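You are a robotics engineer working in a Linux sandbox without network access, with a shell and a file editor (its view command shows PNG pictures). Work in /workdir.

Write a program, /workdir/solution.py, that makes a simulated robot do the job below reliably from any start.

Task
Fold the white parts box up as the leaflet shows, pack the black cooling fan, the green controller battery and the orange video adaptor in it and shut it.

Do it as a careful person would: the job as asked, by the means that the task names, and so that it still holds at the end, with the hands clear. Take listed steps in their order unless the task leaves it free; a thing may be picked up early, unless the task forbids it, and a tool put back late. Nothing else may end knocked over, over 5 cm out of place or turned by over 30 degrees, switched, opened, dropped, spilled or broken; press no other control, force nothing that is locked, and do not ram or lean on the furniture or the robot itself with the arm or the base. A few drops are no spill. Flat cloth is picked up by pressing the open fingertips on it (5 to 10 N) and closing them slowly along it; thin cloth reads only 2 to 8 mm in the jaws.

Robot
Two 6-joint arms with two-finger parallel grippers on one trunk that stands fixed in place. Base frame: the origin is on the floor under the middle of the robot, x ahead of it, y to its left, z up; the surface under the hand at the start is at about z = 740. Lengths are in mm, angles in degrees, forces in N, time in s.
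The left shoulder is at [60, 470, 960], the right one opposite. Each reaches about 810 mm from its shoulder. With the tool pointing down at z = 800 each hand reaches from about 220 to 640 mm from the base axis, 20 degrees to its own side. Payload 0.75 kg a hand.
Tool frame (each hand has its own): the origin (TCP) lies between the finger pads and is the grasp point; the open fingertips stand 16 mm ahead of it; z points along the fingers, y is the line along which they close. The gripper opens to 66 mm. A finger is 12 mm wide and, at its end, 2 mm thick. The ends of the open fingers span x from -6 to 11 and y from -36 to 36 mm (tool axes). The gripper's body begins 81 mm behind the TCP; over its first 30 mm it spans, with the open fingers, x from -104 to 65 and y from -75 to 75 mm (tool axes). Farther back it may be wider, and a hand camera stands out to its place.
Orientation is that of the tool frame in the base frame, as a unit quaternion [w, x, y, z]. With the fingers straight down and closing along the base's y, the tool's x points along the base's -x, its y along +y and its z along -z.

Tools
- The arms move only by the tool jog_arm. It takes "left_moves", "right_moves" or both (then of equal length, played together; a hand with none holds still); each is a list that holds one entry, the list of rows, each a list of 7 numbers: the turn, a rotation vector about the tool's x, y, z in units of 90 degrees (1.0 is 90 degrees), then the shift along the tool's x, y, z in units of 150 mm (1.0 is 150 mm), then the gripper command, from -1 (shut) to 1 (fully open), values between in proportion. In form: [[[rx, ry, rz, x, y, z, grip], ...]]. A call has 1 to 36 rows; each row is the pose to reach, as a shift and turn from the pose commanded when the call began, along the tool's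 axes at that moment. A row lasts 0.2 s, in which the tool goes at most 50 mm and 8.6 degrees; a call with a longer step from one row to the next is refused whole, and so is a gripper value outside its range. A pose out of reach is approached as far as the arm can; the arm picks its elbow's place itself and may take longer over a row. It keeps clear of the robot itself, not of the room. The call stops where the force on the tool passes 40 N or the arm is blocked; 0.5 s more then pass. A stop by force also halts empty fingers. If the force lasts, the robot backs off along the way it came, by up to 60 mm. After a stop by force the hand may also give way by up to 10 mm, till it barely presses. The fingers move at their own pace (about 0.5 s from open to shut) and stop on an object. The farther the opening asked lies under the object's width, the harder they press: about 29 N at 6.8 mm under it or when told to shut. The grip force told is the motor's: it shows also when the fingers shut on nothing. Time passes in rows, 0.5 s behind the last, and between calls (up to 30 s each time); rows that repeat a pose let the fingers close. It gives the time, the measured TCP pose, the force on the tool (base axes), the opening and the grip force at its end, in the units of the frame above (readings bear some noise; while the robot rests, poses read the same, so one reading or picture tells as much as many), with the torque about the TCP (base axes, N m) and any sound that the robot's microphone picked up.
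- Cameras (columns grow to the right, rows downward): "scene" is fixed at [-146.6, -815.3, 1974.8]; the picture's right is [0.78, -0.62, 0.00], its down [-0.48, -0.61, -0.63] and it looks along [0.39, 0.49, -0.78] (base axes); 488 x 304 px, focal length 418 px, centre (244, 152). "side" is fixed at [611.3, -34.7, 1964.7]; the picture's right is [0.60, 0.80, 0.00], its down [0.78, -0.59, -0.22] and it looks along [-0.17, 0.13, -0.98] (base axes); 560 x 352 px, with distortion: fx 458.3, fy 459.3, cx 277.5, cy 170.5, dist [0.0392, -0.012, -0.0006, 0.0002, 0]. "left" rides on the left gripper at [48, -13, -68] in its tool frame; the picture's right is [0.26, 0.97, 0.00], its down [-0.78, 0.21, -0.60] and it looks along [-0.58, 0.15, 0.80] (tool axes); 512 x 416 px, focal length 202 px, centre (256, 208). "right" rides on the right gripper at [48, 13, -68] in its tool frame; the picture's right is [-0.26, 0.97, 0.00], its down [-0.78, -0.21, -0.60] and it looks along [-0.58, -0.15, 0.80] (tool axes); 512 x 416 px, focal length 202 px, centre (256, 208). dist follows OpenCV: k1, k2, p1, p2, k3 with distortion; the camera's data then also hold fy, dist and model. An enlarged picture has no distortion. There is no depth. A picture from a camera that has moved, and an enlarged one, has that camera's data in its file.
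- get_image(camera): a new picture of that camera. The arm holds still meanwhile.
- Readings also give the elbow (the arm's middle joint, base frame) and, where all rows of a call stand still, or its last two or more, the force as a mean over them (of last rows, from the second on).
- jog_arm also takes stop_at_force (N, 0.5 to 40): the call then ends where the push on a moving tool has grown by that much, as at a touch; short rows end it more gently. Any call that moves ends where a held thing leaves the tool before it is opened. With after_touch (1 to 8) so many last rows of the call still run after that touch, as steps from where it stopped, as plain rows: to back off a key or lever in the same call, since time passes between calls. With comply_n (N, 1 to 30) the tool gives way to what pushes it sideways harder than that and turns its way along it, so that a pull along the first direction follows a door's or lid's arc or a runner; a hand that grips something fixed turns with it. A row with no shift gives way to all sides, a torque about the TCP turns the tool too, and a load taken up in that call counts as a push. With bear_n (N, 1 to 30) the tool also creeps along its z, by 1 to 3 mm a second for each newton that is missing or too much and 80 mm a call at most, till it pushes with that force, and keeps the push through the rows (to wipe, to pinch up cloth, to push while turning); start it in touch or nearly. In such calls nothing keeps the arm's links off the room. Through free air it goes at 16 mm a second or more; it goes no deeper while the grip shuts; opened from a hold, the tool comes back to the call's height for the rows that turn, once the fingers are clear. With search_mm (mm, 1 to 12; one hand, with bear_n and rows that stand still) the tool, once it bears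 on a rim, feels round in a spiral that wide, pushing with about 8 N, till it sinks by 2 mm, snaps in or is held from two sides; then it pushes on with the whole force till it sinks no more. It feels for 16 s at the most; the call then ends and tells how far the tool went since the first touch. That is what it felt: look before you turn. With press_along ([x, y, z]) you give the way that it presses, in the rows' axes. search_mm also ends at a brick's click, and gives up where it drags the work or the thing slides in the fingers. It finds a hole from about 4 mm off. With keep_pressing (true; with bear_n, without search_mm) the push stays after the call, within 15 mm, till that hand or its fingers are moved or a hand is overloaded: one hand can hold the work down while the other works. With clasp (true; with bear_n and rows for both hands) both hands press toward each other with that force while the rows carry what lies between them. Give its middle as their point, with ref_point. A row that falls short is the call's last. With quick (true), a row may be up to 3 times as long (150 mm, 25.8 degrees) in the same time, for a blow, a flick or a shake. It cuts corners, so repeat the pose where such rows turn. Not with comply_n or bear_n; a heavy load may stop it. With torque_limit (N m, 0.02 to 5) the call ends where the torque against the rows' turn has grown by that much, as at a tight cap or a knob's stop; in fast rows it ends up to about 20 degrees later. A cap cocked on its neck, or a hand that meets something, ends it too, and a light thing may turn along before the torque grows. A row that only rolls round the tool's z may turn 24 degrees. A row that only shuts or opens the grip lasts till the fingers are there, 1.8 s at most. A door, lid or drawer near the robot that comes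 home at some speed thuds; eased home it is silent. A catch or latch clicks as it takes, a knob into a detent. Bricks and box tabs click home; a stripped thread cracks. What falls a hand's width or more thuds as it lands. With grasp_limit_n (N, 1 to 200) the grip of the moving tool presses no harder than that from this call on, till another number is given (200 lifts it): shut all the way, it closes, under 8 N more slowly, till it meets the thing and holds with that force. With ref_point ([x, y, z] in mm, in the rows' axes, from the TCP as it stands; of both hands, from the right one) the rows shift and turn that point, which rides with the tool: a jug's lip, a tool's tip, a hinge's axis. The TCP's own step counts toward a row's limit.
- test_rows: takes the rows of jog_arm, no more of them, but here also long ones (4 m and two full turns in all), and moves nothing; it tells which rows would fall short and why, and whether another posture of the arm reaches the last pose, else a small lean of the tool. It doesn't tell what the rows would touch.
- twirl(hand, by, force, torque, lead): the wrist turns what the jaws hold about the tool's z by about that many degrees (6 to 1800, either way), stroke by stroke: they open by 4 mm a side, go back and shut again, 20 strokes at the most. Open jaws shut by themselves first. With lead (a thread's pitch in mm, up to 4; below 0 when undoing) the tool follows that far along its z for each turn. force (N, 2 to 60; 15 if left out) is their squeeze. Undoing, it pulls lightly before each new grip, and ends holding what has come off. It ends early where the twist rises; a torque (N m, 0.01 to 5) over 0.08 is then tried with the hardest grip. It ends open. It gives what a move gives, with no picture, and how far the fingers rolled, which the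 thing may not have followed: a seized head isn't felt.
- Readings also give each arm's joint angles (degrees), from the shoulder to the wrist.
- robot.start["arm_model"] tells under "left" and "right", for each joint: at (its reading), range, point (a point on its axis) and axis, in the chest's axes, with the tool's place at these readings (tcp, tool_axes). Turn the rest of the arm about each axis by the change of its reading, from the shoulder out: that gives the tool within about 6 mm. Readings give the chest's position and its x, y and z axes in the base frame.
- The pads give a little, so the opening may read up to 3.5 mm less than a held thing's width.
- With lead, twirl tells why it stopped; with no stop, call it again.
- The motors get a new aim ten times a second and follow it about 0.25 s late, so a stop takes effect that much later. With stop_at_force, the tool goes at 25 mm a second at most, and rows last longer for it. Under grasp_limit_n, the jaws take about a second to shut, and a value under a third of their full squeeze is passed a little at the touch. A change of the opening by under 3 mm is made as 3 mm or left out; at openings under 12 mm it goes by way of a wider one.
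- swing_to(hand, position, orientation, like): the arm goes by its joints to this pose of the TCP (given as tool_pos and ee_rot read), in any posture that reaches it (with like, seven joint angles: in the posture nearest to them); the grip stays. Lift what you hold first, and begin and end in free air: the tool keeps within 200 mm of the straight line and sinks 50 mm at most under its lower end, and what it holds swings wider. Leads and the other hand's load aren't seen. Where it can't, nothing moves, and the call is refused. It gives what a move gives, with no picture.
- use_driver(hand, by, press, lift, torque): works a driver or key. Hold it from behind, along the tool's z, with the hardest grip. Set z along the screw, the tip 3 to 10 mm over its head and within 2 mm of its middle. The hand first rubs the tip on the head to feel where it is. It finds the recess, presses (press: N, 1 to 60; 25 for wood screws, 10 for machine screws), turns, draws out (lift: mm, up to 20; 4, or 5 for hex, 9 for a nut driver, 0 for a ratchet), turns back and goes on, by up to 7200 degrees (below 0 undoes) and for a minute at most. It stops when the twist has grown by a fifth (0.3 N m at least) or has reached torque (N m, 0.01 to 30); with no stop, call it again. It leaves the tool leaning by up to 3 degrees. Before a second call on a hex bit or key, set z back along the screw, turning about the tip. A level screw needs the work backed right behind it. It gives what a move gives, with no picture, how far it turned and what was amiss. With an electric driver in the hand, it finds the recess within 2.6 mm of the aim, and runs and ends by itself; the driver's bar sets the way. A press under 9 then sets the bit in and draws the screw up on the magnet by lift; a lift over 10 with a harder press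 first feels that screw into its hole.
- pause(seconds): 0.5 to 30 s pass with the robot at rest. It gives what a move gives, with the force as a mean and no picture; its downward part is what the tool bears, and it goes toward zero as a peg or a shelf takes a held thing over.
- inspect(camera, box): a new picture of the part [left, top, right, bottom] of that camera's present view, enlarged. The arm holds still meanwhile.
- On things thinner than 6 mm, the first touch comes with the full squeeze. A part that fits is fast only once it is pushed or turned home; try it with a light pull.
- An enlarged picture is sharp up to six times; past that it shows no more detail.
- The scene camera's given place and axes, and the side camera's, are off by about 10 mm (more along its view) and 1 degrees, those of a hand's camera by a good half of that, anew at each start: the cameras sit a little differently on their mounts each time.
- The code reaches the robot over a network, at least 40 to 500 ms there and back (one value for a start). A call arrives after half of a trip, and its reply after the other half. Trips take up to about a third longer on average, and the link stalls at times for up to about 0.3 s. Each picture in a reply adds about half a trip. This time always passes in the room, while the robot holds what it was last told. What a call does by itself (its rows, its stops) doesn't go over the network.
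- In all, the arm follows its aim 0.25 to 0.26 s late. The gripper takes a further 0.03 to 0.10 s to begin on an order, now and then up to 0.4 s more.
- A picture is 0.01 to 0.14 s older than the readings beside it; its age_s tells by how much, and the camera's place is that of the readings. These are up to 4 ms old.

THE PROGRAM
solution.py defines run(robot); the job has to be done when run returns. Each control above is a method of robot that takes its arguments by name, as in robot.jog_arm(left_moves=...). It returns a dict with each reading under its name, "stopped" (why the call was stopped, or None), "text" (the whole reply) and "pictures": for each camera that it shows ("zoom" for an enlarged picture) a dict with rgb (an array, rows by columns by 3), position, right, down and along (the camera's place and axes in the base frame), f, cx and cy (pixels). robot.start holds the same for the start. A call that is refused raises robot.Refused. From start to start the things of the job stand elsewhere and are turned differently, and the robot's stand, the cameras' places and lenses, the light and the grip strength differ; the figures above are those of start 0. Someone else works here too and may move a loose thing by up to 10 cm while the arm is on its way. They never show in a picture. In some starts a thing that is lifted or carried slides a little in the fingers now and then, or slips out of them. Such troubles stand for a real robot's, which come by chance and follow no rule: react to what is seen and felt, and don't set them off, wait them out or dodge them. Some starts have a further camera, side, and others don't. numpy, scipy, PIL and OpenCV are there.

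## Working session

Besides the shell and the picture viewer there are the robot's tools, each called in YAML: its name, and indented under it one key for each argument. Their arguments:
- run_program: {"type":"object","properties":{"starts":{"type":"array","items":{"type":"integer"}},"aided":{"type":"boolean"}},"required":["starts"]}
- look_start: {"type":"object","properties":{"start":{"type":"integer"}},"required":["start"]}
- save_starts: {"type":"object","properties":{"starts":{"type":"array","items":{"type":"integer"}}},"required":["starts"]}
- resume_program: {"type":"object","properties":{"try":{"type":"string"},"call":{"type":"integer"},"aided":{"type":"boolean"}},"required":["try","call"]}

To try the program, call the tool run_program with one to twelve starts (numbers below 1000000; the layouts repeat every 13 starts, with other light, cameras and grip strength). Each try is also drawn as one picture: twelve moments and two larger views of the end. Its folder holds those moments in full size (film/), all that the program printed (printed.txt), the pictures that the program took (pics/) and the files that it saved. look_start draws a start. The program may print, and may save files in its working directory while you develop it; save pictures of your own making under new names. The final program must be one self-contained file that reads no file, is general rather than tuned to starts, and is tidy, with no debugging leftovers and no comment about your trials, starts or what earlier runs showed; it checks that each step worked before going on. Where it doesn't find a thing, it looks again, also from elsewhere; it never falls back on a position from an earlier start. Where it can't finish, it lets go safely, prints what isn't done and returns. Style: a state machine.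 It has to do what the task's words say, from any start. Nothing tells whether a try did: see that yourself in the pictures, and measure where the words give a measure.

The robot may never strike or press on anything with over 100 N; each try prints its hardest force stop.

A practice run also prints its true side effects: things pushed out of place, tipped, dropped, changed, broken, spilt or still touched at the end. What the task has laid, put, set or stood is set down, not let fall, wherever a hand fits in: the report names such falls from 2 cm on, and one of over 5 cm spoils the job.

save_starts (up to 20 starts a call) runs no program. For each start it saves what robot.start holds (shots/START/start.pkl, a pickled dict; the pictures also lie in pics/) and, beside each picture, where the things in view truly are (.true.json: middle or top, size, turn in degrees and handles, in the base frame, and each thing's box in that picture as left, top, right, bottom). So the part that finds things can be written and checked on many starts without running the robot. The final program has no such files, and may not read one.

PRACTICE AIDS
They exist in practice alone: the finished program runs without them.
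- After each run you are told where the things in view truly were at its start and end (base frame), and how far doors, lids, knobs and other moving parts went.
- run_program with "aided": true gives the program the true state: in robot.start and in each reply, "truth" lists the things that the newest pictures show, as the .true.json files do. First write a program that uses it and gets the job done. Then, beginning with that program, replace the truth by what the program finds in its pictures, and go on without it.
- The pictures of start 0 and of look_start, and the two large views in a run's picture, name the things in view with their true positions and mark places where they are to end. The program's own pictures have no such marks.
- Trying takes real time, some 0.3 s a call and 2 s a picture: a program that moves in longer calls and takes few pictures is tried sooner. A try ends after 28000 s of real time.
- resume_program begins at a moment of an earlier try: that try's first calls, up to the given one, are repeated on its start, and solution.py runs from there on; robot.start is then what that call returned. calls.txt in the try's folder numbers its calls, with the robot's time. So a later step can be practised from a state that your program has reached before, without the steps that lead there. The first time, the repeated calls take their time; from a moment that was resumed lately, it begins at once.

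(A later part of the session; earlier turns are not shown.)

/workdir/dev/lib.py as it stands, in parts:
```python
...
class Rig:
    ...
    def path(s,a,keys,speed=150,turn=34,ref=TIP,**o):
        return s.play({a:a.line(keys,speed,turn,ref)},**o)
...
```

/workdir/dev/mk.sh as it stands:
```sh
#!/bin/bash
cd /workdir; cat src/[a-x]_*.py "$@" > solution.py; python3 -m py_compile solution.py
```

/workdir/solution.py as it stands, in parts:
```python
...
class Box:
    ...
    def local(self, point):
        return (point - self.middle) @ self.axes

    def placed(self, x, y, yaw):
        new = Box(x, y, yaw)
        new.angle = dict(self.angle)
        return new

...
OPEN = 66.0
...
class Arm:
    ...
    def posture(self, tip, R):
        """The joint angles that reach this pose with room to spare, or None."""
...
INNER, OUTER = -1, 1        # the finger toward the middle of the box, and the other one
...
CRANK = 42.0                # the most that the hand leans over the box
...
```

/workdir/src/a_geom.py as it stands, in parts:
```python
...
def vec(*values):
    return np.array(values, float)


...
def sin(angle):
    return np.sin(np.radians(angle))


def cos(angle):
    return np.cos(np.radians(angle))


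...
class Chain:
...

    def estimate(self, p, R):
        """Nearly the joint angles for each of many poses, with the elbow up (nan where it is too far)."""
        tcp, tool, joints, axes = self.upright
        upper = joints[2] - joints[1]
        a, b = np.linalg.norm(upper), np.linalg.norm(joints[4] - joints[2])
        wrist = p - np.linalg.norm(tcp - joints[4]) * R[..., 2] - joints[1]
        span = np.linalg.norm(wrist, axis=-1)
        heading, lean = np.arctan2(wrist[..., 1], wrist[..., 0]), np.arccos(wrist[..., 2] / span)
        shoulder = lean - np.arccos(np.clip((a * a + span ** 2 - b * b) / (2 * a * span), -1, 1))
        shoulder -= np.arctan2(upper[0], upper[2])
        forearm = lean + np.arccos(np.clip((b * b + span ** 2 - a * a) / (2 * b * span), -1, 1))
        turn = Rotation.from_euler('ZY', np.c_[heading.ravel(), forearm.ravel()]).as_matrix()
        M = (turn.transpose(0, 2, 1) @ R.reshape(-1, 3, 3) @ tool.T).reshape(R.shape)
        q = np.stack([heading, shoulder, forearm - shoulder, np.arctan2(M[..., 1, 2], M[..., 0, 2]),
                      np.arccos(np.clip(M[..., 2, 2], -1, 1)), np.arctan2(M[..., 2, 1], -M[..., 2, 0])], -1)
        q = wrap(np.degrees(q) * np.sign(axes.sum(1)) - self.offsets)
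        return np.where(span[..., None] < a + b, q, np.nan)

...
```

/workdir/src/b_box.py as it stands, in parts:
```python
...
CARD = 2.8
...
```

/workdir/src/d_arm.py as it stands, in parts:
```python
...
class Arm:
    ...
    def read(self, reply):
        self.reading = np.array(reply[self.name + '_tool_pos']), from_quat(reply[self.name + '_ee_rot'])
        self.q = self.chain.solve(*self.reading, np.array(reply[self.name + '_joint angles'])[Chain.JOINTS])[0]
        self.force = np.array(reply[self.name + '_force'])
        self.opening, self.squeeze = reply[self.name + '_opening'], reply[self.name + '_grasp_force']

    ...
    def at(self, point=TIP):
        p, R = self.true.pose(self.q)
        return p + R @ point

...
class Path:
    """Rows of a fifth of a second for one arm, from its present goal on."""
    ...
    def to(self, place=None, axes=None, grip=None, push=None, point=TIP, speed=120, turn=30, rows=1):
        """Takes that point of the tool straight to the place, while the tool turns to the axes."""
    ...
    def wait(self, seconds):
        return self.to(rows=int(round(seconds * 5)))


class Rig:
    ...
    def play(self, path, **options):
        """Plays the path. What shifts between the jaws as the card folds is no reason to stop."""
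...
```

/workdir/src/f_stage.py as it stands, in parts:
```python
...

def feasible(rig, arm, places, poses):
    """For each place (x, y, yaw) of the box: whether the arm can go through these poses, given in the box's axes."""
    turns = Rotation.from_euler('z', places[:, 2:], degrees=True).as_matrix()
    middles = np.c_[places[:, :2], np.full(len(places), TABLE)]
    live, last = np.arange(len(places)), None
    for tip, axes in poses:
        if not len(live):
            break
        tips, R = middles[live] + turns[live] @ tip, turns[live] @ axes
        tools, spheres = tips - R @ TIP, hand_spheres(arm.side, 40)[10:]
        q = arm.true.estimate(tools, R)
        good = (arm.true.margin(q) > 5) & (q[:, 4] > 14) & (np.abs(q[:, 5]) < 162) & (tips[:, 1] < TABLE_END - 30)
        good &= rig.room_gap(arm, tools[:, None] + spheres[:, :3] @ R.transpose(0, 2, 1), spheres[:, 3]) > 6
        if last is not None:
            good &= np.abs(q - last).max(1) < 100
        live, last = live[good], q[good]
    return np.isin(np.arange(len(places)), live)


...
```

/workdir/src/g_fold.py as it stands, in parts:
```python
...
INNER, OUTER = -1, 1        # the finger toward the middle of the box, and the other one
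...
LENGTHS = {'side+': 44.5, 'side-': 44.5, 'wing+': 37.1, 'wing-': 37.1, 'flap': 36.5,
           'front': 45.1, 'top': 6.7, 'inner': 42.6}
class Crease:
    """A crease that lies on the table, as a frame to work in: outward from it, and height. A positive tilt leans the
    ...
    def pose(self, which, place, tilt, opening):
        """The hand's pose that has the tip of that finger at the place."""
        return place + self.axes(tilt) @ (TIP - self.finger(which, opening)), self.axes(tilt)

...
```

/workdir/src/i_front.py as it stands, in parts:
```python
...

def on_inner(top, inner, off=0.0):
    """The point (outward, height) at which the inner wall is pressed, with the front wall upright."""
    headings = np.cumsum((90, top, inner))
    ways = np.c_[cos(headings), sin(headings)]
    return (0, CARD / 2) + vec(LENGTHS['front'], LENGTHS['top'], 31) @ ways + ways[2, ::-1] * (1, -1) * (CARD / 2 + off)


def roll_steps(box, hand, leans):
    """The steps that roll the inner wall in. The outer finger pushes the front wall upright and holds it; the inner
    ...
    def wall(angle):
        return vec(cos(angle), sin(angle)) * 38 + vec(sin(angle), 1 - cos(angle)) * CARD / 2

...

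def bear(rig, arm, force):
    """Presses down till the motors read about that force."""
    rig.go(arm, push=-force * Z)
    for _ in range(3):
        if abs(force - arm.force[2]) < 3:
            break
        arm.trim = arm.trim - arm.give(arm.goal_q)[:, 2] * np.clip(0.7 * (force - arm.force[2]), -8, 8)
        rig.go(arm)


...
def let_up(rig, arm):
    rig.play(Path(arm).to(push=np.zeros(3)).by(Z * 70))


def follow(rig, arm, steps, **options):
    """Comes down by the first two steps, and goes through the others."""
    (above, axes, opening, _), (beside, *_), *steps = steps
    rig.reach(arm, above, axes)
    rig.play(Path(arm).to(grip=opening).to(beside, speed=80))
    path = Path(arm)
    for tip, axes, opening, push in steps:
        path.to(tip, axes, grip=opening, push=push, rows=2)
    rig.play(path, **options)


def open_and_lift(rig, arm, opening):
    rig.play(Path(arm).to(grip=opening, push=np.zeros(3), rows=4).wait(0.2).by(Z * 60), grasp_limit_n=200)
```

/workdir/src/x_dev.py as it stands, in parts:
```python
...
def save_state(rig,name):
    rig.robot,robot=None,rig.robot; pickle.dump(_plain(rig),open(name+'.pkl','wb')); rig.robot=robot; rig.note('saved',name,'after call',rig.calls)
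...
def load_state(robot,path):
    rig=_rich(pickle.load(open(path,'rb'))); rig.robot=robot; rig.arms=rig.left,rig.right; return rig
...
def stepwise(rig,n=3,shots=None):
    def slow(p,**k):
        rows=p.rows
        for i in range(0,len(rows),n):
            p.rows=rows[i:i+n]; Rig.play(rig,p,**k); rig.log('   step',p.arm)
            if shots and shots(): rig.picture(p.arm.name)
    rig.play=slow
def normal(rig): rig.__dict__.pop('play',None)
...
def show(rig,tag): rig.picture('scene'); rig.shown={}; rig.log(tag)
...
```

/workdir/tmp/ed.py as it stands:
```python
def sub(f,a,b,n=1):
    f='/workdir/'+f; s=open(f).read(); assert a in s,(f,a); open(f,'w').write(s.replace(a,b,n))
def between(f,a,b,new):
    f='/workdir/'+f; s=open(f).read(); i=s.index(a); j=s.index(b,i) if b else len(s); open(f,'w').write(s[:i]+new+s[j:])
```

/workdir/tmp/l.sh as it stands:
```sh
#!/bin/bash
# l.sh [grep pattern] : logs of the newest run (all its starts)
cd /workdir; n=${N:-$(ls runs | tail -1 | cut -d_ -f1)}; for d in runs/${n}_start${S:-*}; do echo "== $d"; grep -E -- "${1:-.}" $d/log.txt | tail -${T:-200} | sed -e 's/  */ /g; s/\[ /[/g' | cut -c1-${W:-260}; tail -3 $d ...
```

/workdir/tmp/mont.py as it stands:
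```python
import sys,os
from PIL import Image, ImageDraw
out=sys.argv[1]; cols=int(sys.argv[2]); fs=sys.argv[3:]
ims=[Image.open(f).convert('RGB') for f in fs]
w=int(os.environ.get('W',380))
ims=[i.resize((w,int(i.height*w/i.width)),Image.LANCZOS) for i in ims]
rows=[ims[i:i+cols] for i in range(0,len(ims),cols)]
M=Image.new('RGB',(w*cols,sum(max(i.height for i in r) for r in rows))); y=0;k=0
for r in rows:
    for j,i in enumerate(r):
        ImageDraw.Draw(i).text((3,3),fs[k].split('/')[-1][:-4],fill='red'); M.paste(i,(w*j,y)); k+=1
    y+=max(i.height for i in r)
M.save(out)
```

resume_program:
  try: "064_start1"
  call: 456
  aided: true

```text
start 1: the program ran to its end; ended at 969 s after 47 calls; force stops 0; side effects: none; picture: runs/065_start1/film.png
truly, at the start (base frame, mm): white parts box middle [445.0, 85.0, 741.0], turned 8.0 degrees; black cooling fan middle [330.0, -191.0, 748.0], turned -58.0 degrees; white parts box inside top [445.0, 86.0, 743.0], turned 8.0 degrees; green controller battery middle [455.0, -177.0, 748.0], turned 96.0 degrees; orange video adaptor middle [597.0, -122.0, 748.0], turned -104.0 degrees; white parts box left side middle [337.0, 69.0, 741.0], turned to 0.0 degrees (shut 90.0, open 0.0); white parts box left back ear middle [323.0, 167.0, 741.0], turned to 0.0 degrees (shut 90.0, open 0.0); white parts box left front ear middle [351.0, -32.0, 741.0], turned to -0.0 degrees (shut 90.0, open 0.0); white parts box back wall middle [431.0, 183.0, 741.0], turned to -0.0 degrees (shut 90.0, open 0.0); white parts box front wall middle [459.0, -14.0, 741.0], turned to -0.0 degrees (shut 90.0, open 0.0); white parts box wall top middle [463.0, -39.0, 741.0], turned to -0.0 degrees (shut 90.0, open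 0.0); white parts box left lid wing middle [319.0, 265.0, 741.0], turned to 0.0 degrees (shut 90.0, open 0.0); white parts box inner wall middle [466.0, -65.0, 741.0], turned to 0.0 degrees (shut 90.0, open 0.0); white parts box lid middle [418.0, 276.0, 741.0], turned to 0.0 degrees (shut 90.0, open 0.0); white parts box right side middle [553.0, 100.0, 741.0], turned to 0.0 degrees (shut 90.0, open 0.0); white parts box right back ear middle [539.0, 198.0, 741.0], turned to 0.0 degrees (shut 90.0, open 0.0)
truly, at the end (base frame, mm): white parts box middle [339.0, 90.0, 742.0], turned 11.0 degrees; black cooling fan middle [330.0, -191.0, 748.0], turned -58.0 degrees; white parts box inside top [338.0, 92.0, 743.0], turned 11.0 degrees; green controller battery middle [455.0, -177.0, 748.0], turned 96.0 degrees; orange video adaptor middle [597.0, -122.0, 748.0], turned -104.0 degrees; white parts box inner wall middle [354.0, 9.0, 795.0], turned to 56.8 degrees (shut 90.0, open 0.0); white parts box wall top middle [358.0, -11.0, 782.0], turned to 40.5 degrees (shut 90.0, open 0.0); white parts box front wall middle [356.0, 2.0, 760.0], turned to 54.6 degrees (shut 90.0, open 0.0); white parts box left front ear middle [292.0, 2.0, 768.0], turned to 81.0 degrees (shut 90.0, open 0.0); white parts box right front ear middle [414.0, 25.0, 768.0], turned to 81.0 degrees (shut 90.0, open 0.0); white parts box lid middle [302.0, 280.0, 741.0], turned to 0.3 degrees (shut 90.0, open 0.0); white parts box back wall middle [320.0, 187.0, 742.0], turned to -0.4 degrees (shut 90.0, open 0.0); white parts box right back ear middle [389.0, 184.0, 768.0], turned to 66.8 degrees (shut 90.0, open 0.0); white parts box left back ear middle [259.0, 156.0, 768.0], turned to 75.4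 degrees (shut 90.0, open 0.0); white parts box right lid wing middle [399.0, 301.0, 742.0], turned to 0.4 degrees (shut 90.0, open 0.0); white parts box left lid wing middle [204.0, 264.0, 742.0], turned to 0.4 degrees (shut 90.0, open 0.0)
truly, parts that move: white parts box left side turns from 90 (shut) to 0 (open) degrees: 0 at the start, 0 to 89.2 on the way, 80.5 at the end; white parts box left back ear turns from 90 (shut) to 0 (open) degrees: 0 at the start, 0 to 75.9 on the way, 75.4 at the end; white parts box left front ear turns from 90 (shut) to 0 (open) degrees: -0 at the start, -0 to 123.5 on the way, 81 at the end; white parts box back wall turns from 90 (shut) to 0 (open) degrees: -0 at the start, -0.7 to 1.1 on the way, -0.4 at the end; white parts box front wall turns from 90 (shut) to 0 (open) degrees: -0 at the start, -0.1 to 98 on the way, 54.6 at the end; white parts box wall top turns from 90 (shut) to 0 (open) degrees: -0 at the start, -0 to 75.7 on the way, 40.5 at the end; white parts box left lid wing turns from 90 (shut) to 0 (open) degrees: 0 at the start, 0 to 0.4 on the way, 0.4 at the end; white parts box inner wall turns from 90 (shut) to 0 (open) degrees: 0 at the start, 0 to 97.1 on the way, 56.8 at the end
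```

```bash
cd /workdir; tmp/l.sh | sed 's/||.*//'
```

```text
== runs/065_start1
930s #457 step: [339, 90, 742] 11 front=51 top=34 inner=34 | r e[-2.4 1.3 -1.7] F[-5 -6 4] w66.1 g0.2 
931s #458 step: [339, 90, 742] 11 | r e[-3.1 1.1 -1.1] F[2 1 3] w66.1 g0.1 
932s #459 step: [339, 90, 742] 11 front=48 inner=36 | r e[-2.4 1. -0.4] F[0 1 4] w66.1 g0.0 
934s #460 step: [339, 90, 742] 11 front ear+=78 front ear-=78 top=36 | r e[-5.1 4.2 0.1] F[-6 -6 4] w66.1 g0.0 
935s #461 step: [339, 90, 742] 11 t1 front ear+=80 front ear-=80 front=54 | r e[-3.3 3.3 -0. ] F[-1 -3 -3] w66.1 g0.1 
936s #462 step: [339, 90, 743] 11 t1 front ear+=84 front ear-=84 front=69 | r e[-5.7 4.3 0.4] F[-5 -8 3] w66.1 g0.1 
937s #463 step: [339, 90, 741] 11 front ear+=88 front ear-=88 front=82 | r e[-5.5 3. -0.2] F[-5 -11 4] w66.1 g0.0 
938s #464 step: [339, 90, 743] 11 t1 front ear+=86 front ear-=86 front=77 top=38 inner=38 | r e[-4.8 2.2 -0.8] F[8 9 -7] w40.3 g0.1 
939s #466 step: [339, 90, 741] 11 front ear+=94 front ear-=94 front=86 top=36 inner=42 | r e[-5.3 7. 4.6] F[-5 -8 5] w37.6 g0.4 
941s #468 step: [339, 90, 741] 11 front ear+=97 front ear-=97 front=89 top=34 inner=54 | r e[-5.1 8.7 8.2] F[-5 -8 8] w34.7 g1.1 
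942s #470 step: [339, 90, 741] 11 front ear+=89 front ear-=89 front=86 top=49 inner=65 | r e[-4.6 6.8 6.7] F[-6 -9 7] w30.8 g1.6 
 !! stopped in row 2 (right hand): the held thing left the tool; the commanded pose is now the measured one F[-0.2 1. 3.1] [-0.4 -1.1 1.1]
946s #474 step: [339, 90, 742] 11 top=64 inner=69 | l e[-1.3 2. -1.3] F[0 -1 25] w0.0 g22.7 
948s #477 step: [339, 90, 741] 11 inner=74 | r e[-4.4 6.6 5.7] F[-7 -6 8] w24.1 g1.4 
 !! stopped in row 2 (right hand): the held thing left the tool; the commanded pose is now the measured one F[-1.1 1.1 3. ] [-0.1 0.5 1. ]
952s #481 step: [339, 90, 742] 11 front=88 top=74 inner=86 | l e[-1.3 2. -1.2] F[2 -3 24] w0.0 g22.7 
954s #484 step: [339, 90, 742] 11 | r e[-4.4 8. 6.3] F[-2 3 7] w15.5 g2.3 
955s #486 step: [339, 90, 742] 11 top=76 inner=94 | r e[-4.3 8.8 7.4] F[-7 -4 8] w13.7 g3.7 
957s #488 step: [339, 90, 742] 11 top=74 inner=96 | r e[-4.9 11.3 9.5] F[5 12 2] w11.9 g14.9 
958s #490 step: [339, 90, 742] 11 | r e[-4.9 11.2 9.6] F[4 7 2] w11.9 g12.1 
960s #492 step: [339, 90, 742] 11 | r e[-4.9 11.1 9.6] F[3 7 2] w11.9 g11.9 
960s saved pinched after call 493
961s #494 step: [339, 90, 742] 11 | r e[-5. 11.3 9.5] F[3 10 10] w11.9 g11.4 
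962s #495 step: [339, 90, 742] 11 | r e[-5. 11.3 9.3] F[4 12 13] w11.9 g11.7 
962s #496 step: [339, 90, 742] 11 | r e[-5. 11.2 9.3] F[5 14 16] w11.9 g11.9 
963s #497 step: [339, 90, 742] 11 | r e[-5. 11. 9.3] F[-1 4 12] w11.9 g11.7 
964s #498 step: [339, 90, 742] 11 | r e[-5. 11. 9.3] F[4 10 12] w11.9 g11.5 
967s #499 L: [339, 90, 742] 11 front ear+=81 front ear-=81 front=55 top=40 inner=57 | l e[-1.4 1.9 -1.2] F[-1 0 20] w0.0 g22.4
968s #500 L: [339, 90, 742] 11 | l e[0.5 0. 0.1] F[0 -1 -6] w0.0 g23.2
968s #503 end: [339, 90, 742] 11 front ear+=81 front ear-=81 back ear+=67 back ear-=75 front=55 top=40 inner=57
968s saved rolled after call 503
```

```bash
cd /workdir; ls runs/065_start1/pics | tail -20 | tr '\n' ' '; f=$(ls runs/065_start1/pics/*right.png | tail -9); W=420 python3 tmp/mont.py tmp/m.png 3 $f
```

```text
532_right.json 532_right.png 536_left.json 536_left.png 539_right.json 539_right.png 541_right.json 541_right.png 543_right.json 543_right.png 545_right.json 545_right.png 547_right.json 547_right.png 555_right.json 555_right.png 556_scene.json 556_scene.png 557_scene.json 557_scene.png 
```

View /workdir/tmp/m.png

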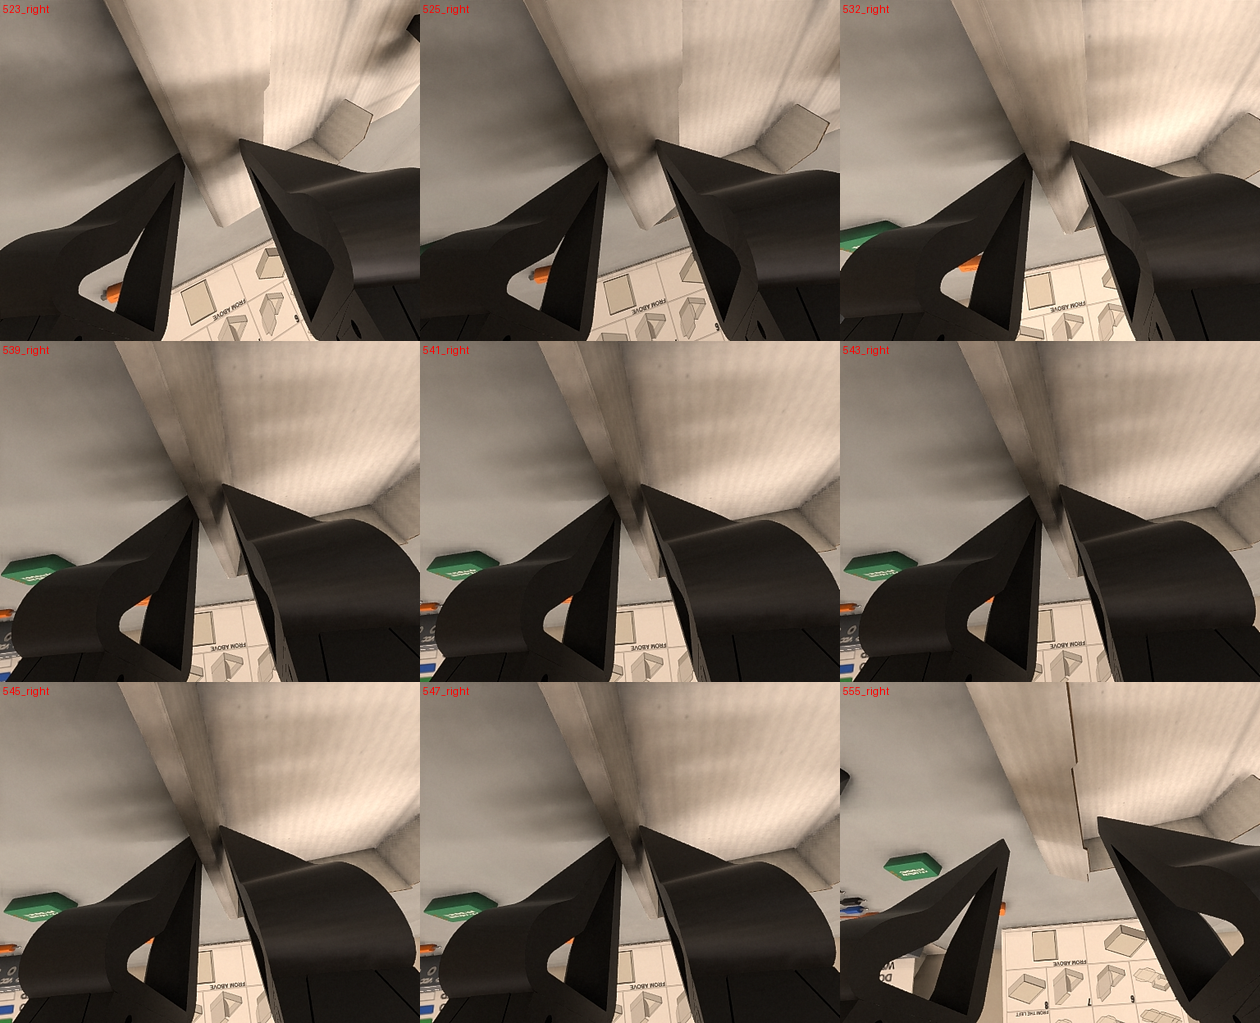

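```bash
cd /workdir; cat > dev/f11.py <<'EOF'
@guarded
def run(robot):
    rig=load_state(robot,'/workdir/runs/064_start1/ready.pkl'); L,R=rig.arms; rig.locate(R)
    steps=roll_steps(rig.box,-1,(-12,-12))
    stepwise(rig,4); follow(rig,R,steps,grasp_limit_n=200); rig.play(Path(R).to(grip=0).wait(0.6)); save_state(rig,'pinched')
    rig.play(Path(R).to(grip=0).wait(0.6),grasp_limit_n=10)
    stepwise(rig,1)
    rig.play(Path(R).to(push=-25*Z,rows=4))
    normal(rig); open_and_lift(rig,R,55)
    rig.log('L',L); let_up(rig,L); rig.log('L',L); rig.locate(R); show(rig,'end'); save_state(rig,'rolled')
EOF
dev/mk.sh dev/f11.py
```

```text
(no output)
```

resume_program:
  try: "064_start1"
  call: 456
  aided: true

```text
start 1: the program ran to its end; ended at 939 s after 10 calls; force stops 1, the hardest at 40 N; side effects: parts box front is still touched; parts box inner is still touched; parts box lid is still touched; picture: runs/066_start1/film.png
truly, at the start (base frame, mm): white parts box middle [445.0, 85.0, 741.0], turned 8.0 degrees; black cooling fan middle [330.0, -191.0, 748.0], turned -58.0 degrees; white parts box inside top [445.0, 86.0, 743.0], turned 8.0 degrees; green controller battery middle [455.0, -177.0, 748.0], turned 96.0 degrees; orange video adaptor middle [597.0, -122.0, 748.0], turned -104.0 degrees; white parts box left side middle [337.0, 69.0, 741.0], turned to 0.0 degrees (shut 90.0, open 0.0); white parts box left back ear middle [323.0, 167.0, 741.0], turned to 0.0 degrees (shut 90.0, open 0.0); white parts box left front ear middle [351.0, -32.0, 741.0], turned to -0.0 degrees (shut 90.0, open 0.0); white parts box back wall middle [431.0, 183.0, 741.0], turned to -0.0 degrees (shut 90.0, open 0.0); white parts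 box front wall middle [459.0, -14.0, 741.0], turned to -0.0 degrees (shut 90.0, open 0.0); white parts box wall top middle [463.0, -39.0, 741.0], turned to -0.0 degrees (shut 90.0, open 0.0); white parts box left lid wing middle [319.0, 265.0, 741.0], turned to 0.0 degrees (shut 90.0, open 0.0); white parts box inner wall middle [466.0, -65.0, 741.0], turned to 0.0 degrees (shut 90.0, open 0.0); white parts box lid middle [418.0, 276.0, 741.0], turned to 0.0 degrees (shut 90.0, open 0.0); white parts box right side middle [553.0, 100.0, 741.0], turned to 0.0 degrees (shut 90.0, open 0.0); white parts box right back ear middle [539.0, 198.0, 741.0], turned to 0.0 degrees (shut 90.0, open 0.0)
truly, at the end (base frame, mm): white parts box middle [340.0, 96.0, 746.0], turned 11.0 degrees; black cooling fan middle [330.0, -191.0, 748.0], turned -58.0 degrees; white parts box inside top [340.0, 98.0, 747.0], turned 11.0 degrees; green controller battery middle [455.0, -177.0, 748.0], turned 96.0 degrees; orange video adaptor middle [597.0, -122.0, 748.0], turned -104.0 degrees; white parts box wall top middle [355.0, 22.0, 797.0], turned to 32.9 degrees (shut 90.0, open 0.0); white parts box inner wall middle [351.0, 44.0, 809.0], turned to 35.5 degrees (shut 90.0, open 0.0); white parts box front wall middle [355.0, 21.0, 772.0], turned to 86.5 degrees (shut 90.0, open 0.0); white parts box lid middle [302.0, 285.0, 741.0], turned to 0.3 degrees (shut 90.0, open 0.0); white parts box back wall middle [320.0, 193.0, 742.0], turned to 2.7 degrees (shut 90.0, open 0.0); white parts box left front ear middle [292.0, 14.0, 777.0], turned to 91.3 degrees (shut 90.0, open 0.0); white parts box right front ear middle [416.0, 39.0, 777.0], turned to 90.4 degrees (shut 90.0, open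 0.0); white parts box right back ear middle [390.0, 192.0, 768.0], turned to 66.8 degrees (shut 90.0, open 0.0); white parts box left back ear middle [258.0, 162.0, 769.0], turned to 75.4 degrees (shut 90.0, open 0.0); white parts box right lid wing middle [398.0, 308.0, 742.0], turned to 0.5 degrees (shut 90.0, open 0.0); white parts box left lid wing middle [204.0, 268.0, 742.0], turned to 0.4 degrees (shut 90.0, open 0.0)
truly, parts that move: white parts box left side turns from 90 (shut) to 0 (open) degrees: 0 at the start, 0 to 0 on the way, 0 at the end; white parts box left back ear turns from 90 (shut) to 0 (open) degrees: 0 at the start, 0 to 75.4 on the way, 75.4 at the end; white parts box left front ear turns from 90 (shut) to 0 (open) degrees: -0 at the start, -0 to 99 on the way, 91.3 at the end; white parts box back wall turns from 90 (shut) to 0 (open) degrees: -0 at the start, -0.1 to 2.7 on the way, 2.7 at the end; white parts box front wall turns from 90 (shut) to 0 (open) degrees: -0 at the start, -0 to 92.1 on the way, 86.5 at the end; white parts box wall top turns from 90 (shut) to 0 (open) degrees: -0 at the start, -0 to 34.3 on the way, 32.9 at the end; white parts box left lid wing turns from 90 (shut) to 0 (open) degrees: 0 at the start, 0 to 0.4 on the way, 0.4 at the end; white parts box inner wall turns from 90 (shut) to 0 (open) degrees: 0 at the start, 0 to 35.5 on the way, 35.5 at the end
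FAILED stopped in row 2 (left hand): the force on the tool passed its limit at 40 N (the readings are from after the stop); the commanded pose is now the measured one
```

```bash
cd /workdir; tmp/l.sh | sed 's/||.*//'
```

```text
== runs/066_start1
931s #459 step: [339, 90, 742] 11 front=51 top=34 inner=34 | r e[-0.7 -0.8 -1.7] F[-5 -8 2] w66.1 g0.0 
932s #460 step: [339, 90, 742] 11 | r e[-2.1 -1.7 -4.7] F[-2 -4 4] w66.1 g0.1 
934s #461 step: [339, 90, 743] 11 t1 front ear+=82 front ear-=82 front=63 | r e[-2.5 1.4 0.1] F[-5 -7 0] w66.1 g0.0 
935s #462 step: [339, 90, 742] 11 front ear+=99 front ear-=99 front=92 | r e[-2.1 0.4 -1.4] F[-5 -12 5] w66.1 g0.0 
 !! stopped in row 2 (left hand): the force on the tool passed its limit at 40 N (the readings are from after the stop); the F[0.4 0. 3.1] [-0.8 -3.6 0.1]
938s #465 step: [340, 96, 746] 11 t3 front ear+=91 front ear-=92 front=87 back=3 | l e[-1. 3.9 -1.5] F[1 0 25] w0.2 g0.7 
FAILED stopped in row 2 (left hand): the force on the tool passed its limit at 40 N (the readings are from after the stop); the commanded pose is now the measured one
```

```bash
cd /workdir; ls runs/066_start1 runs/066_start1/film; tail -12 runs/066_start1/calls.txt; grep -n "!!" runs/066_start1/log.txt; python3 -c "
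from PIL import Image
im=Image.open('runs/066_start1/film.png'); print(im.size); w,h=im.size; im.crop((0,int(h*0.55),w,h)).save('tmp/m.png')"
```

```text
runs/066_start1:
calls.txt
film
film.png
log.txt
pics
printed.txt
solution.py
view00.pkl

runs/066_start1/film:
00_929s.png
01_929s.png
02_929s.png
03_929s.png
04_929s.png
05_929s.png
06_930s.png
07_930s.png
08_930s.png
09_930s.png
10_939s.png
11_939s.png
455 928.6 s get_image
456 929.1 s get_image
457 929.4 s get_image
458 929.7 s get_image
459 930.7 s jog_arm
460 932.2 s jog_arm
461 933.8 s jog_arm
462 935.3 s jog_arm
463 936.2 s jog_arm
464 937.1 s swing_to
465 938.0 s jog_arm
466 938.9 s swing_to
5:   !! stopped in row 2 (left hand): the force on the tool passed its limit at 40 N (the readings are from after the stop); the F[0.4 0.  3.1] [-0.8 -3.6  0.1]
(1280, 1000)
```

View /workdir/tmp/m.png

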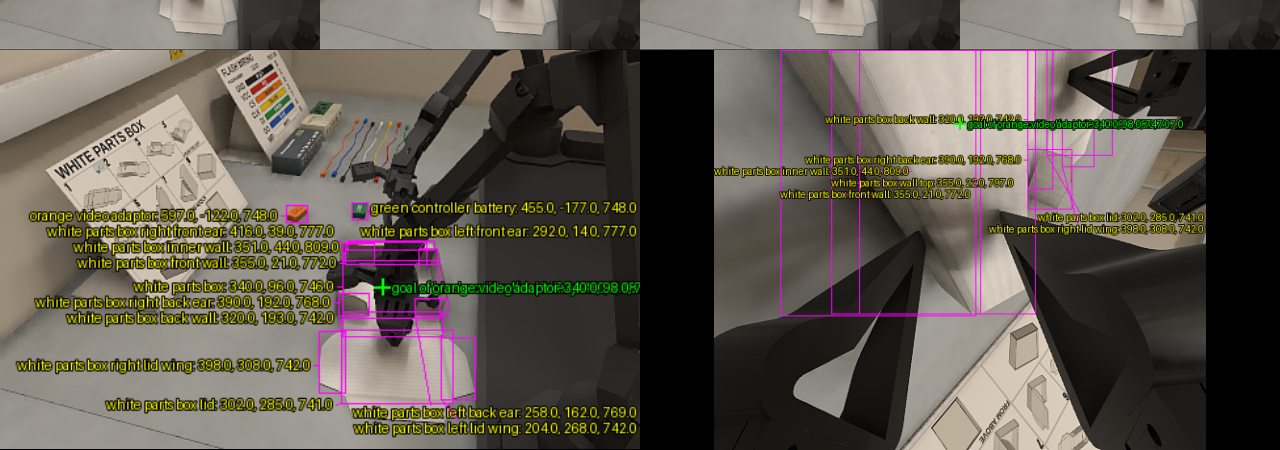

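```bash
cd /workdir; cat > tmp/e.py <<'EOF'
exec(open('/workdir/tmp/ed.py').read())
between('src/i_front.py',"def on_inner","def bear",'''def on_inner(angles, off=0.0):
    """The point (outward, height) at which the inner wall is pressed, and the way out of its face there, for these
    angles of the front wall, its top and the inner wall."""
    headings = np.cumsum(angles)
    ways = np.c_[cos(headings), sin(headings)]
    normal = ways[2, ::-1] * (1, -1)
    return (0, CARD / 2) + vec(LENGTHS['front'], LENGTHS['top'], 27) @ ways + normal * (CARD / 2 + off), normal


def roll_steps(box, hand, lean, tilt=0.0):
    """The steps that roll the inner wall in. The inner fingertip rides on it all the way: it takes the front wall
    upright, and the inner wall down behind the ears, while the outer finger closes on the front wall."""
    crease, steps = Crease(box, 'front', hand, lean), []
    rest = vec(*(box.angle[name] for name in ('front', 'top', 'inner')))
    upright, end = vec(93, *(rest[1:] + 5)), vec(90, 78, 102)

    def add(point, tilt, opening, push):
        steps.append((*crease.pose(INNER, crease.at(*point), tilt, opening), opening, crease.at(*push) - crease.origin))

    for off in ((0, 45), (0, 0)):
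        add(on_inner(rest, 10)[0] + off, tilt, 58, (0, 0))
    for share in np.linspace(0, 1, 5):
        point, normal = on_inner(rest + (upright - rest) * share)
        add(point, tilt, 58, -6 * share * normal)
    for share in np.linspace(0, 1, 11)[1:]:
        angles = upright + (end - upright) * share
        point, normal = on_inner(angles)
        now = np.interp(angles.sum(), (200, 250), (tilt, 0))
        closed = (CARD / 2 - point[0]) / cos(now) - 1
        free = np.interp(point[1] + closed * sin(now), (33, 43), (0, 1))
        add(point, now, closed + (58 - closed) * free, (-4, 6 * -normal[1] * (normal[1] > 0)))
    return steps


''')
sub('src/i_front.py',"path.to(tip, axes, grip=opening, push=push, rows=2)","path.to(tip, axes, grip=opening, push=push, rows=2 + int(abs(opening - path.grip) / 4))")
sub('dev/f11.py',"roll_steps(rig.box,-1,(-12,-12))","roll_steps(rig.box,-1,0,0)")
EOF
python3 tmp/e.py; dev/mk.sh dev/f11.py
```

```text
(no output)
```

resume_program:
  try: "064_start1"
  call: 456
  aided: true

```text
start 1: the program ran to its end; ended at 964 s after 27 calls; force stops 0; side effects: none; picture: runs/067_start1/film.png
truly, at the start (base frame, mm): white parts box middle [445.0, 85.0, 741.0], turned 8.0 degrees; black cooling fan middle [330.0, -191.0, 748.0], turned -58.0 degrees; white parts box inside top [445.0, 86.0, 743.0], turned 8.0 degrees; green controller battery middle [455.0, -177.0, 748.0], turned 96.0 degrees; orange video adaptor middle [597.0, -122.0, 748.0], turned -104.0 degrees; white parts box left side middle [337.0, 69.0, 741.0], turned to 0.0 degrees (shut 90.0, open 0.0); white parts box left back ear middle [323.0, 167.0, 741.0], turned to 0.0 degrees (shut 90.0, open 0.0); white parts box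 left front ear middle [351.0, -32.0, 741.0], turned to -0.0 degrees (shut 90.0, open 0.0); white parts box back wall middle [431.0, 183.0, 741.0], turned to -0.0 degrees (shut 90.0, open 0.0); white parts box front wall middle [459.0, -14.0, 741.0], turned to -0.0 degrees (shut 90.0, open 0.0); white parts box wall top middle [463.0, -39.0, 741.0], turned to -0.0 degrees (shut 90.0, open 0.0); white parts box left lid wing middle [319.0, 265.0, 741.0], turned to 0.0 degrees (shut 90.0, open 0.0); white parts box inner wall middle [466.0, -65.0, 741.0], turned to 0.0 degrees (shut 90.0, open 0.0); white parts box lid middle [418.0, 276.0, 741.0], turned to 0.0 degrees (shut 90.0, open 0.0); white parts box right side middle [553.0, 100.0, 741.0], turned to 0.0 degrees (shut 90.0, open 0.0); white parts box right back ear middle [539.0, 198.0, 741.0], turned to 0.0 degrees (shut 90.0, open 0.0)
truly, at the end (base frame, mm): white parts box middle [340.0, 91.0, 742.0], turned 11.0 degrees; black cooling fan middle [330.0, -191.0, 748.0], turned -58.0 degrees; white parts box inside top [339.0, 93.0, 743.0], turned 11.0 degrees; green controller battery middle [455.0, -177.0, 748.0], turned 96.0 degrees; orange video adaptor middle [597.0, -122.0, 748.0], turned -104.0 degrees; white parts box inner wall middle [356.0, 7.0, 799.0], turned to 44.4 degrees (shut 90.0, open 0.0); white parts box wall top middle [360.0, -9.0, 782.0], turned to 40.3 degrees (shut 90.0, open 0.0); white parts box front wall middle [357.0, 3.0, 760.0], turned to 54.5 degrees (shut 90.0, open 0.0); white parts box right front ear middle [416.0, 27.0, 768.0], turned to 81.0 degrees (shut 90.0, open 0.0); white parts box lid middle [302.0, 281.0, 741.0], turned to 0.4 degrees (shut 90.0, open 0.0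); white parts box left front ear middle [294.0, 3.0, 768.0], turned to 81.0 degrees (shut 90.0, open 0.0); white parts box back wall middle [320.0, 188.0, 742.0], turned to -0.5 degrees (shut 90.0, open 0.0); white parts box right back ear middle [389.0, 186.0, 768.0], turned to 66.8 degrees (shut 90.0, open 0.0); white parts box left back ear middle [260.0, 156.0, 768.0], turned to 75.4 degrees (shut 90.0, open 0.0); white parts box right lid wing middle [399.0, 303.0, 742.0], turned to 0.4 degrees (shut 90.0, open 0.0); white parts box right side middle [428.0, 109.0, 764.0], turned to 80.7 degrees (shut 90.0, open 0.0)
truly, parts that move: white parts box left side turns from 90 (shut) to 0 (open) degrees: 0 at the start, 0 to 0 on the way, 0 at the end; white parts box left back ear turns from 90 (shut) to 0 (open) degrees: 0 at the start, 0 to 75.4 on the way, 75.4 at the end; white parts box left front ear turns from 90 (shut) to 0 (open) degrees: -0 at the start, -0 to 101.5 on the way, 81 at the end; white parts box back wall turns from 90 (shut) to 0 (open) degrees: -0 at the start, -0.5 to -0 on the way, -0.5 at the end; white parts box front wall turns from 90 (shut) to 0 (open) degrees: -0 at the start, -0 to 91 on the way, 54.5 at the end; white parts box wall top turns from 90 (shut) to 0 (open) degrees: -0 at the start, -0 to 53.5 on the way, 40.3 at the end; white parts box left lid wing turns from 90 (shut) to 0 (open) degrees: 0 at the start, 0 to 0.4 on the way, 0.4 at the end; white parts box inner wall turns from 90 (shut) to 0 (open) degrees: 0 at the start, 0 to 81 on the way, 44.4 at the end
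```

```bash
cd /workdir; tmp/l.sh | sed 's/||.* F/ L/'
```

```text
== runs/067_start1
931s #459 step: [339, 90, 742] 11 front=51 top=34 inner=34 | r e[-1.2 -0.5 -0.6] F[-6 -8 0] w66.1 g0.0  L[0 1 21]
933s #460 step: [339, 90, 742] 11 | r e[0.9 0.4 -1.6] F[-8 -12 0] w66.1 g0.0  L[-1 1 21]
934s #461 step: [339, 90, 742] 11 | r e[0.7 0.2 -0.9] F[-9 -11 0] w66.1 g0.0  L[-1 0 21]
936s #462 step: [339, 90, 742] 11 | r e[0.6 -0.3 -0.9] F[2 1 3] w58.0 g0.1  L[0 0 21]
937s #463 step: [339, 90, 742] 11 front=53 top=36 inner=36 | r e[6.9 -6.5 2.2] F[-10 -12 1] w58.0 g0.0  L[-1 1 20]
939s #464 step: [339, 90, 742] 11 front ear+=84 front ear-=83 front=67 top=49 inner=47 | r e[-3.4 -0.2 -1.5] F[-8 -13 2] w58.0 g0.0  L[-1 1 22]
940s #465 step: [339, 90, 741] 11 front ear+=102 front ear-=102 front=84 inner=49 | r e[-8.5 6.9 -1.2] F[-7 -14 4] w58.0 g0.0  L[0 0 21]
942s #466 step: [339, 90, 741] 11 front ear+=89 front ear-=89 inner=60 | r e[-11.3 7.9 -2. ] F[0 -3 4] w55.3 g0.5  L[0 0 22]
944s #467 step: [339, 90, 742] 11 front=80 top=51 inner=55 | r e[-4.4 3.1 8.2] F[-10 -15 3] w45.7 g0.2  L[0 -1 20]
945s #468 step: [339, 90, 741] 11 front=83 | r e[1.1 1.6 10.5] F[-11 -16 5] w35.6 g1.6  L[0 1 21]
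947s #469 step: [339, 90, 741] 11 front ear+=96 front ear-=96 front=91 inner=53 | r e[1.4 4. 15.3] F[1 -2 23] w27.2 g3.6  L[1 -1 19]
948s #470 step: [339, 90, 741] 11 top=48 inner=60 | r e[1.9 4.5 20.3] F[3 2 15] w21.2 g7.3  L[0 0 21]
950s #471 step: [339, 91, 741] 11 inner=67 | r e[2.3 5.8 22.9] F[2 2 15] w17.3 g13.1  L[0 0 22]
952s #472 step: [340, 91, 741] 11 front ear+=94 front ear-=94 top=46 inner=73 | r e[3. 7. 23.8] F[2 3 14] w14.0 g14.4  L[0 0 23]
954s #473 step: [340, 91, 741] 11 inner=81 | r e[3. 6. 24.] F[-7 -14 11] w11.7 g29.4  L[0 1 23]
954s saved pinched after call 473
956s #474 step: [340, 91, 741] 11 top=52 inner=72 | r e[3. 6.4 24.1] F[3 3 14] w12.4 g10.9  L[0 1 21]
956s #475 step: [340, 91, 741] 11 | r e[3. 6.4 23.9] F[-9 -16 19] w12.4 g11.5  L[0 1 21]
957s #476 step: [340, 91, 741] 11 | r e[3. 6.5 23.7] F[2 -1 29] w12.4 g11.2  L[1 0 20]
958s #477 step: [340, 91, 741] 11 top=54 | r e[3. 6.6 23.6] F[2 2 31] w12.4 g11.6  L[1 0 22]
959s #478 step: [340, 91, 741] 11 | r e[3.1 6.6 23.6] F[2 2 30] w12.4 g11.0  L[1 0 23]
962s #479 L: [340, 91, 742] 11 front ear+=81 front ear-=81 front=55 top=40 inner=44 | l e[-1.2 2.8 -1.5] F[0 1 22] w0.0 g22.9
963s #480 L: [340, 91, 742] 11 | l e[-0. 1.6 -0. ] F[1 1 -6] w0.0 g22.3
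963s #483 end: [340, 91, 742] 11 side+=81 front ear+=81 front ear-=81 back ear+=67 back ear-=75 front=54 top=40 inner=44
963s saved rolled after call 483
```

```bash
cd /workdir; cat > tmp/e.py <<'EOF'
exec(open('/workdir/tmp/ed.py').read())
between('src/i_front.py',"def on_inner","def bear",'''def on_inner(angles, along):
    """The point (outward, height) on the inner wall so far from its crease, for these angles of the front wall, its
    top and the inner wall."""
    headings = np.cumsum(angles)
    ways = np.c_[cos(headings), sin(headings)]
    return (0, CARD / 2) + vec(LENGTHS['front'], LENGTHS['top'], along) @ ways + ways[2, ::-1] * (1, -1) * CARD / 2


def roll_steps(box, hand, lean, aside=0.0):
    """The steps that roll the inner wall in. The outer finger pushes the front wall upright and holds it; the inner
    one takes the inner wall down behind the ears."""
    crease, steps = Crease(box, 'front', hand), []
    crease.origin = crease.origin + box.axes @ X * aside
    front, *rest = (box.angle[name] for name in ('front', 'top', 'inner'))

    def add(point, tilt, opening, inward=0.0, down=0.0):
        crease.lean = lean * np.interp(tilt, (-CRANK, 0), (0.4, 1))
        steps.append((*crease.pose(OUTER, crease.at(*point), tilt, opening), opening, -inward * crease.out - down * Z))

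    def wall(angle):
        return vec(cos(angle), sin(angle)) * 38 + vec(sin(angle), 1 - cos(angle)) * CARD / 2

    for off in ((18, 45), (18, 0)):
        add(wall(front) + off, -CRANK, OPEN)
    for share in np.linspace(0, 1, 4):
        add(wall(front + (93 - front) * share), -CRANK, OPEN, 7 * share, 2 * share)
    add(wall(93), -CRANK, 42, 7, 2)
    for share in np.linspace(0, 1, 11):
        angles = vec(90, *(rest + (vec(76, 104) - rest) * share))
        across = on_inner(angles, 28) - (CARD / 2, np.interp(angles.sum(), (175, 260), (38, 20)))
        tilt = np.clip(np.degrees(np.arctan2(across[1], -across[0])), 0, CRANK) * np.interp(angles.sum(), (240, 260), (1, 0))
        opening = -across[0] / cos(tilt)
        add((CARD / 2, on_inner(angles, 28)[1] - opening * sin(tilt)), -tilt, opening - 1,
            np.interp(share, (0, 1), (7, 5)), np.interp(share, (0, 0.3), (3, 10)))
    return steps


''')
sub('dev/f11.py',"roll_steps(rig.box,-1,0,0)","roll_steps(rig.box,-1,-30)")
sub('src/a_geom.py',"        return np.where(span[..., None] < a + b, q, np.nan)","        return np.where(span[..., None] < min(a + b, longest), q, np.nan)")
sub('src/a_geom.py',"def estimate(self, p, R):","def estimate(self, p, R, longest=np.inf):")
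sub('src/a_geom.py',"with the elbow up (nan where it is too far).","with the elbow up (nan where the wrist would be too far\n        from the shoulder).")
sub('src/f_stage.py',"q = arm.true.estimate(tools, R)","q = arm.true.estimate(tools, R, STRETCH)")
sub('src/f_stage.py',"def feasible(","STRETCH = 550.0     # farther out than this, an arm is too straight to follow well\n\n\ndef feasible(")
EOF
python3 tmp/e.py; dev/mk.sh dev/f11.py; cat tmp/off.py; python3 - <<'EOF'
import sys; sys.path.insert(0,'/workdir')
from solution import *
rig=load_state(None,'/workdir/runs/064_start1/ready.pkl'); R=rig.right; rig.box=rig.box.placed(*(rig.box.middle[:2]+(0,10)),rig.box.yaw)
for tip,axes,w,push in roll_steps(rig.box,-1,-30):
    q=R.posture(tip,axes); print(rig.box.local(tip),round(w,1),push,q,round(np.linalg.norm(tip-216*axes[:,2]-R.true.points[1])))
EOF
```

```text
import glob,os,sys
os.chdir('/workdir/tmp')
exec(''.join(open(f).read() for f in sorted(glob.glob('/workdir/src/[a-x]_*.py'))))
def why(rig,arm,box,poses):
    for tip,axes in poses:
        t,R=box.at(*tip),box.axes@axes; tool=t-R@TIP; q=arm.true.estimate(tool[None],R[None])[0]; s=hand_spheres(arm.side,40)[10:]
        print(np.round(t),np.round(q),'margin %.0f room %.0f'%(arm.true.margin(q),rig.room_gap(arm,tool+s[:,:3]@R.T,s[:,3])))
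def picture_map(rig,tests,yaw,xs=range(260,601,20),ys=range(420,-141,-20)):
    P=np.array([(x,y,yaw) for y in ys for x in xs],float); M=[t(P).reshape(len(ys),-1) for t in tests]
    for i,y in enumerate(ys): print(f'{y:5d} '+' | '.join(''.join('#' if v else '.' for v in m[i]) for m in M))
[ -0.  -95.2  97. ] 66.0 [-0.  0. -0.] [ 46.5  28.3 102.9  71.8  25.5 -18.2] 422
[ -0.  -95.2  52. ] 66.0 [-0.  0. -0.] [ 46.6  34.2 103.3  84.8  23.7 -32.5] 421
[ -0.  -77.2  52. ] 66.0 [-0.  0. -0.] [ 48.5  35.6 100.3  82.2  22.7 -28.1] 432
[ -0.  -69.5  57.3] 66.0 [-0.4  2.3 -0.7] [ 49.3  35.6  99.   79.3  22.5 -24.3] 437
[ -0.  -60.8  60.5] 66.0 [-0.9  4.6 -1.3] [ 50.2  35.9  97.5  76.7  22.2 -20.9] 443
[ -0.  -51.5  61.5] 66.0 [-1.3  6.9 -2. ] [ 51.1  36.6  95.8  74.6  22.  -17.9] 449
[ -0.  -60.4  53.5] 42 [-1.3  6.9 -2. ] [ 50.2  36.8  97.4  78.7  22.  -23. ] 443
[ -0.  -63.   50.4] 38.9 [-1.3  6.9 -3. ] [ 51.   36.6  97.4  72.8  19.9 -17.3] 443
[ -0.  -62.   47.8] 37.5 [-1.3  6.7 -5.3] [54.7 36.3 94.7 37.2 16.4 18. ] 453
[ -0.  -61.5  44.3] 36.4 [-1.2  6.5 -7.7] [57.6 37.  91.9  8.7 19.1 45.7] 463
[ -0.  -61.5  40.3] 35.1 [ -1.2   6.3 -10. ] [59.7 38.2 89.4 -5.7 23.1 59.1] 471
[  0.  -62.   36.3] 33.1 [ -1.2   6.1 -10. ] [ 61.5  39.6  87.1 -14.9  27.5  67.2] 478
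[ -0.  -63.1  32.6] 30.4 [ -1.1   5.9 -10. ] [ 63.1  41.   84.9 -21.1  31.8  72.1] 485
[ -0.  -64.6  29. ] 27.0 [ -1.1   5.7 -10. ] [ 64.4  42.4  83.  -25.3  35.5  75. ] 491
[  0.  -66.5  25.9] 23.0 [ -1.    5.5 -10. ] [ 65.3  43.5  81.7 -28.2  38.3  76.7] 495
[ -0.  -68.8  23.3] 18.5 [ -1.    5.3 -10. ] [ 66.1  44.6  80.5 -30.7  40.9  78. ] 499
[ -0.  -71.2  21.4] 13.5 [ -1.    5.1 -10. ] [ 66.5  45.1  80.1 -32.2  42.3  78.7] 500
[ -0.  -73.8  20.1] 8.3 [ -0.9   4.9 -10. ] [ 66.5  45.   80.6 -32.7  42.1  79. ] 498
```

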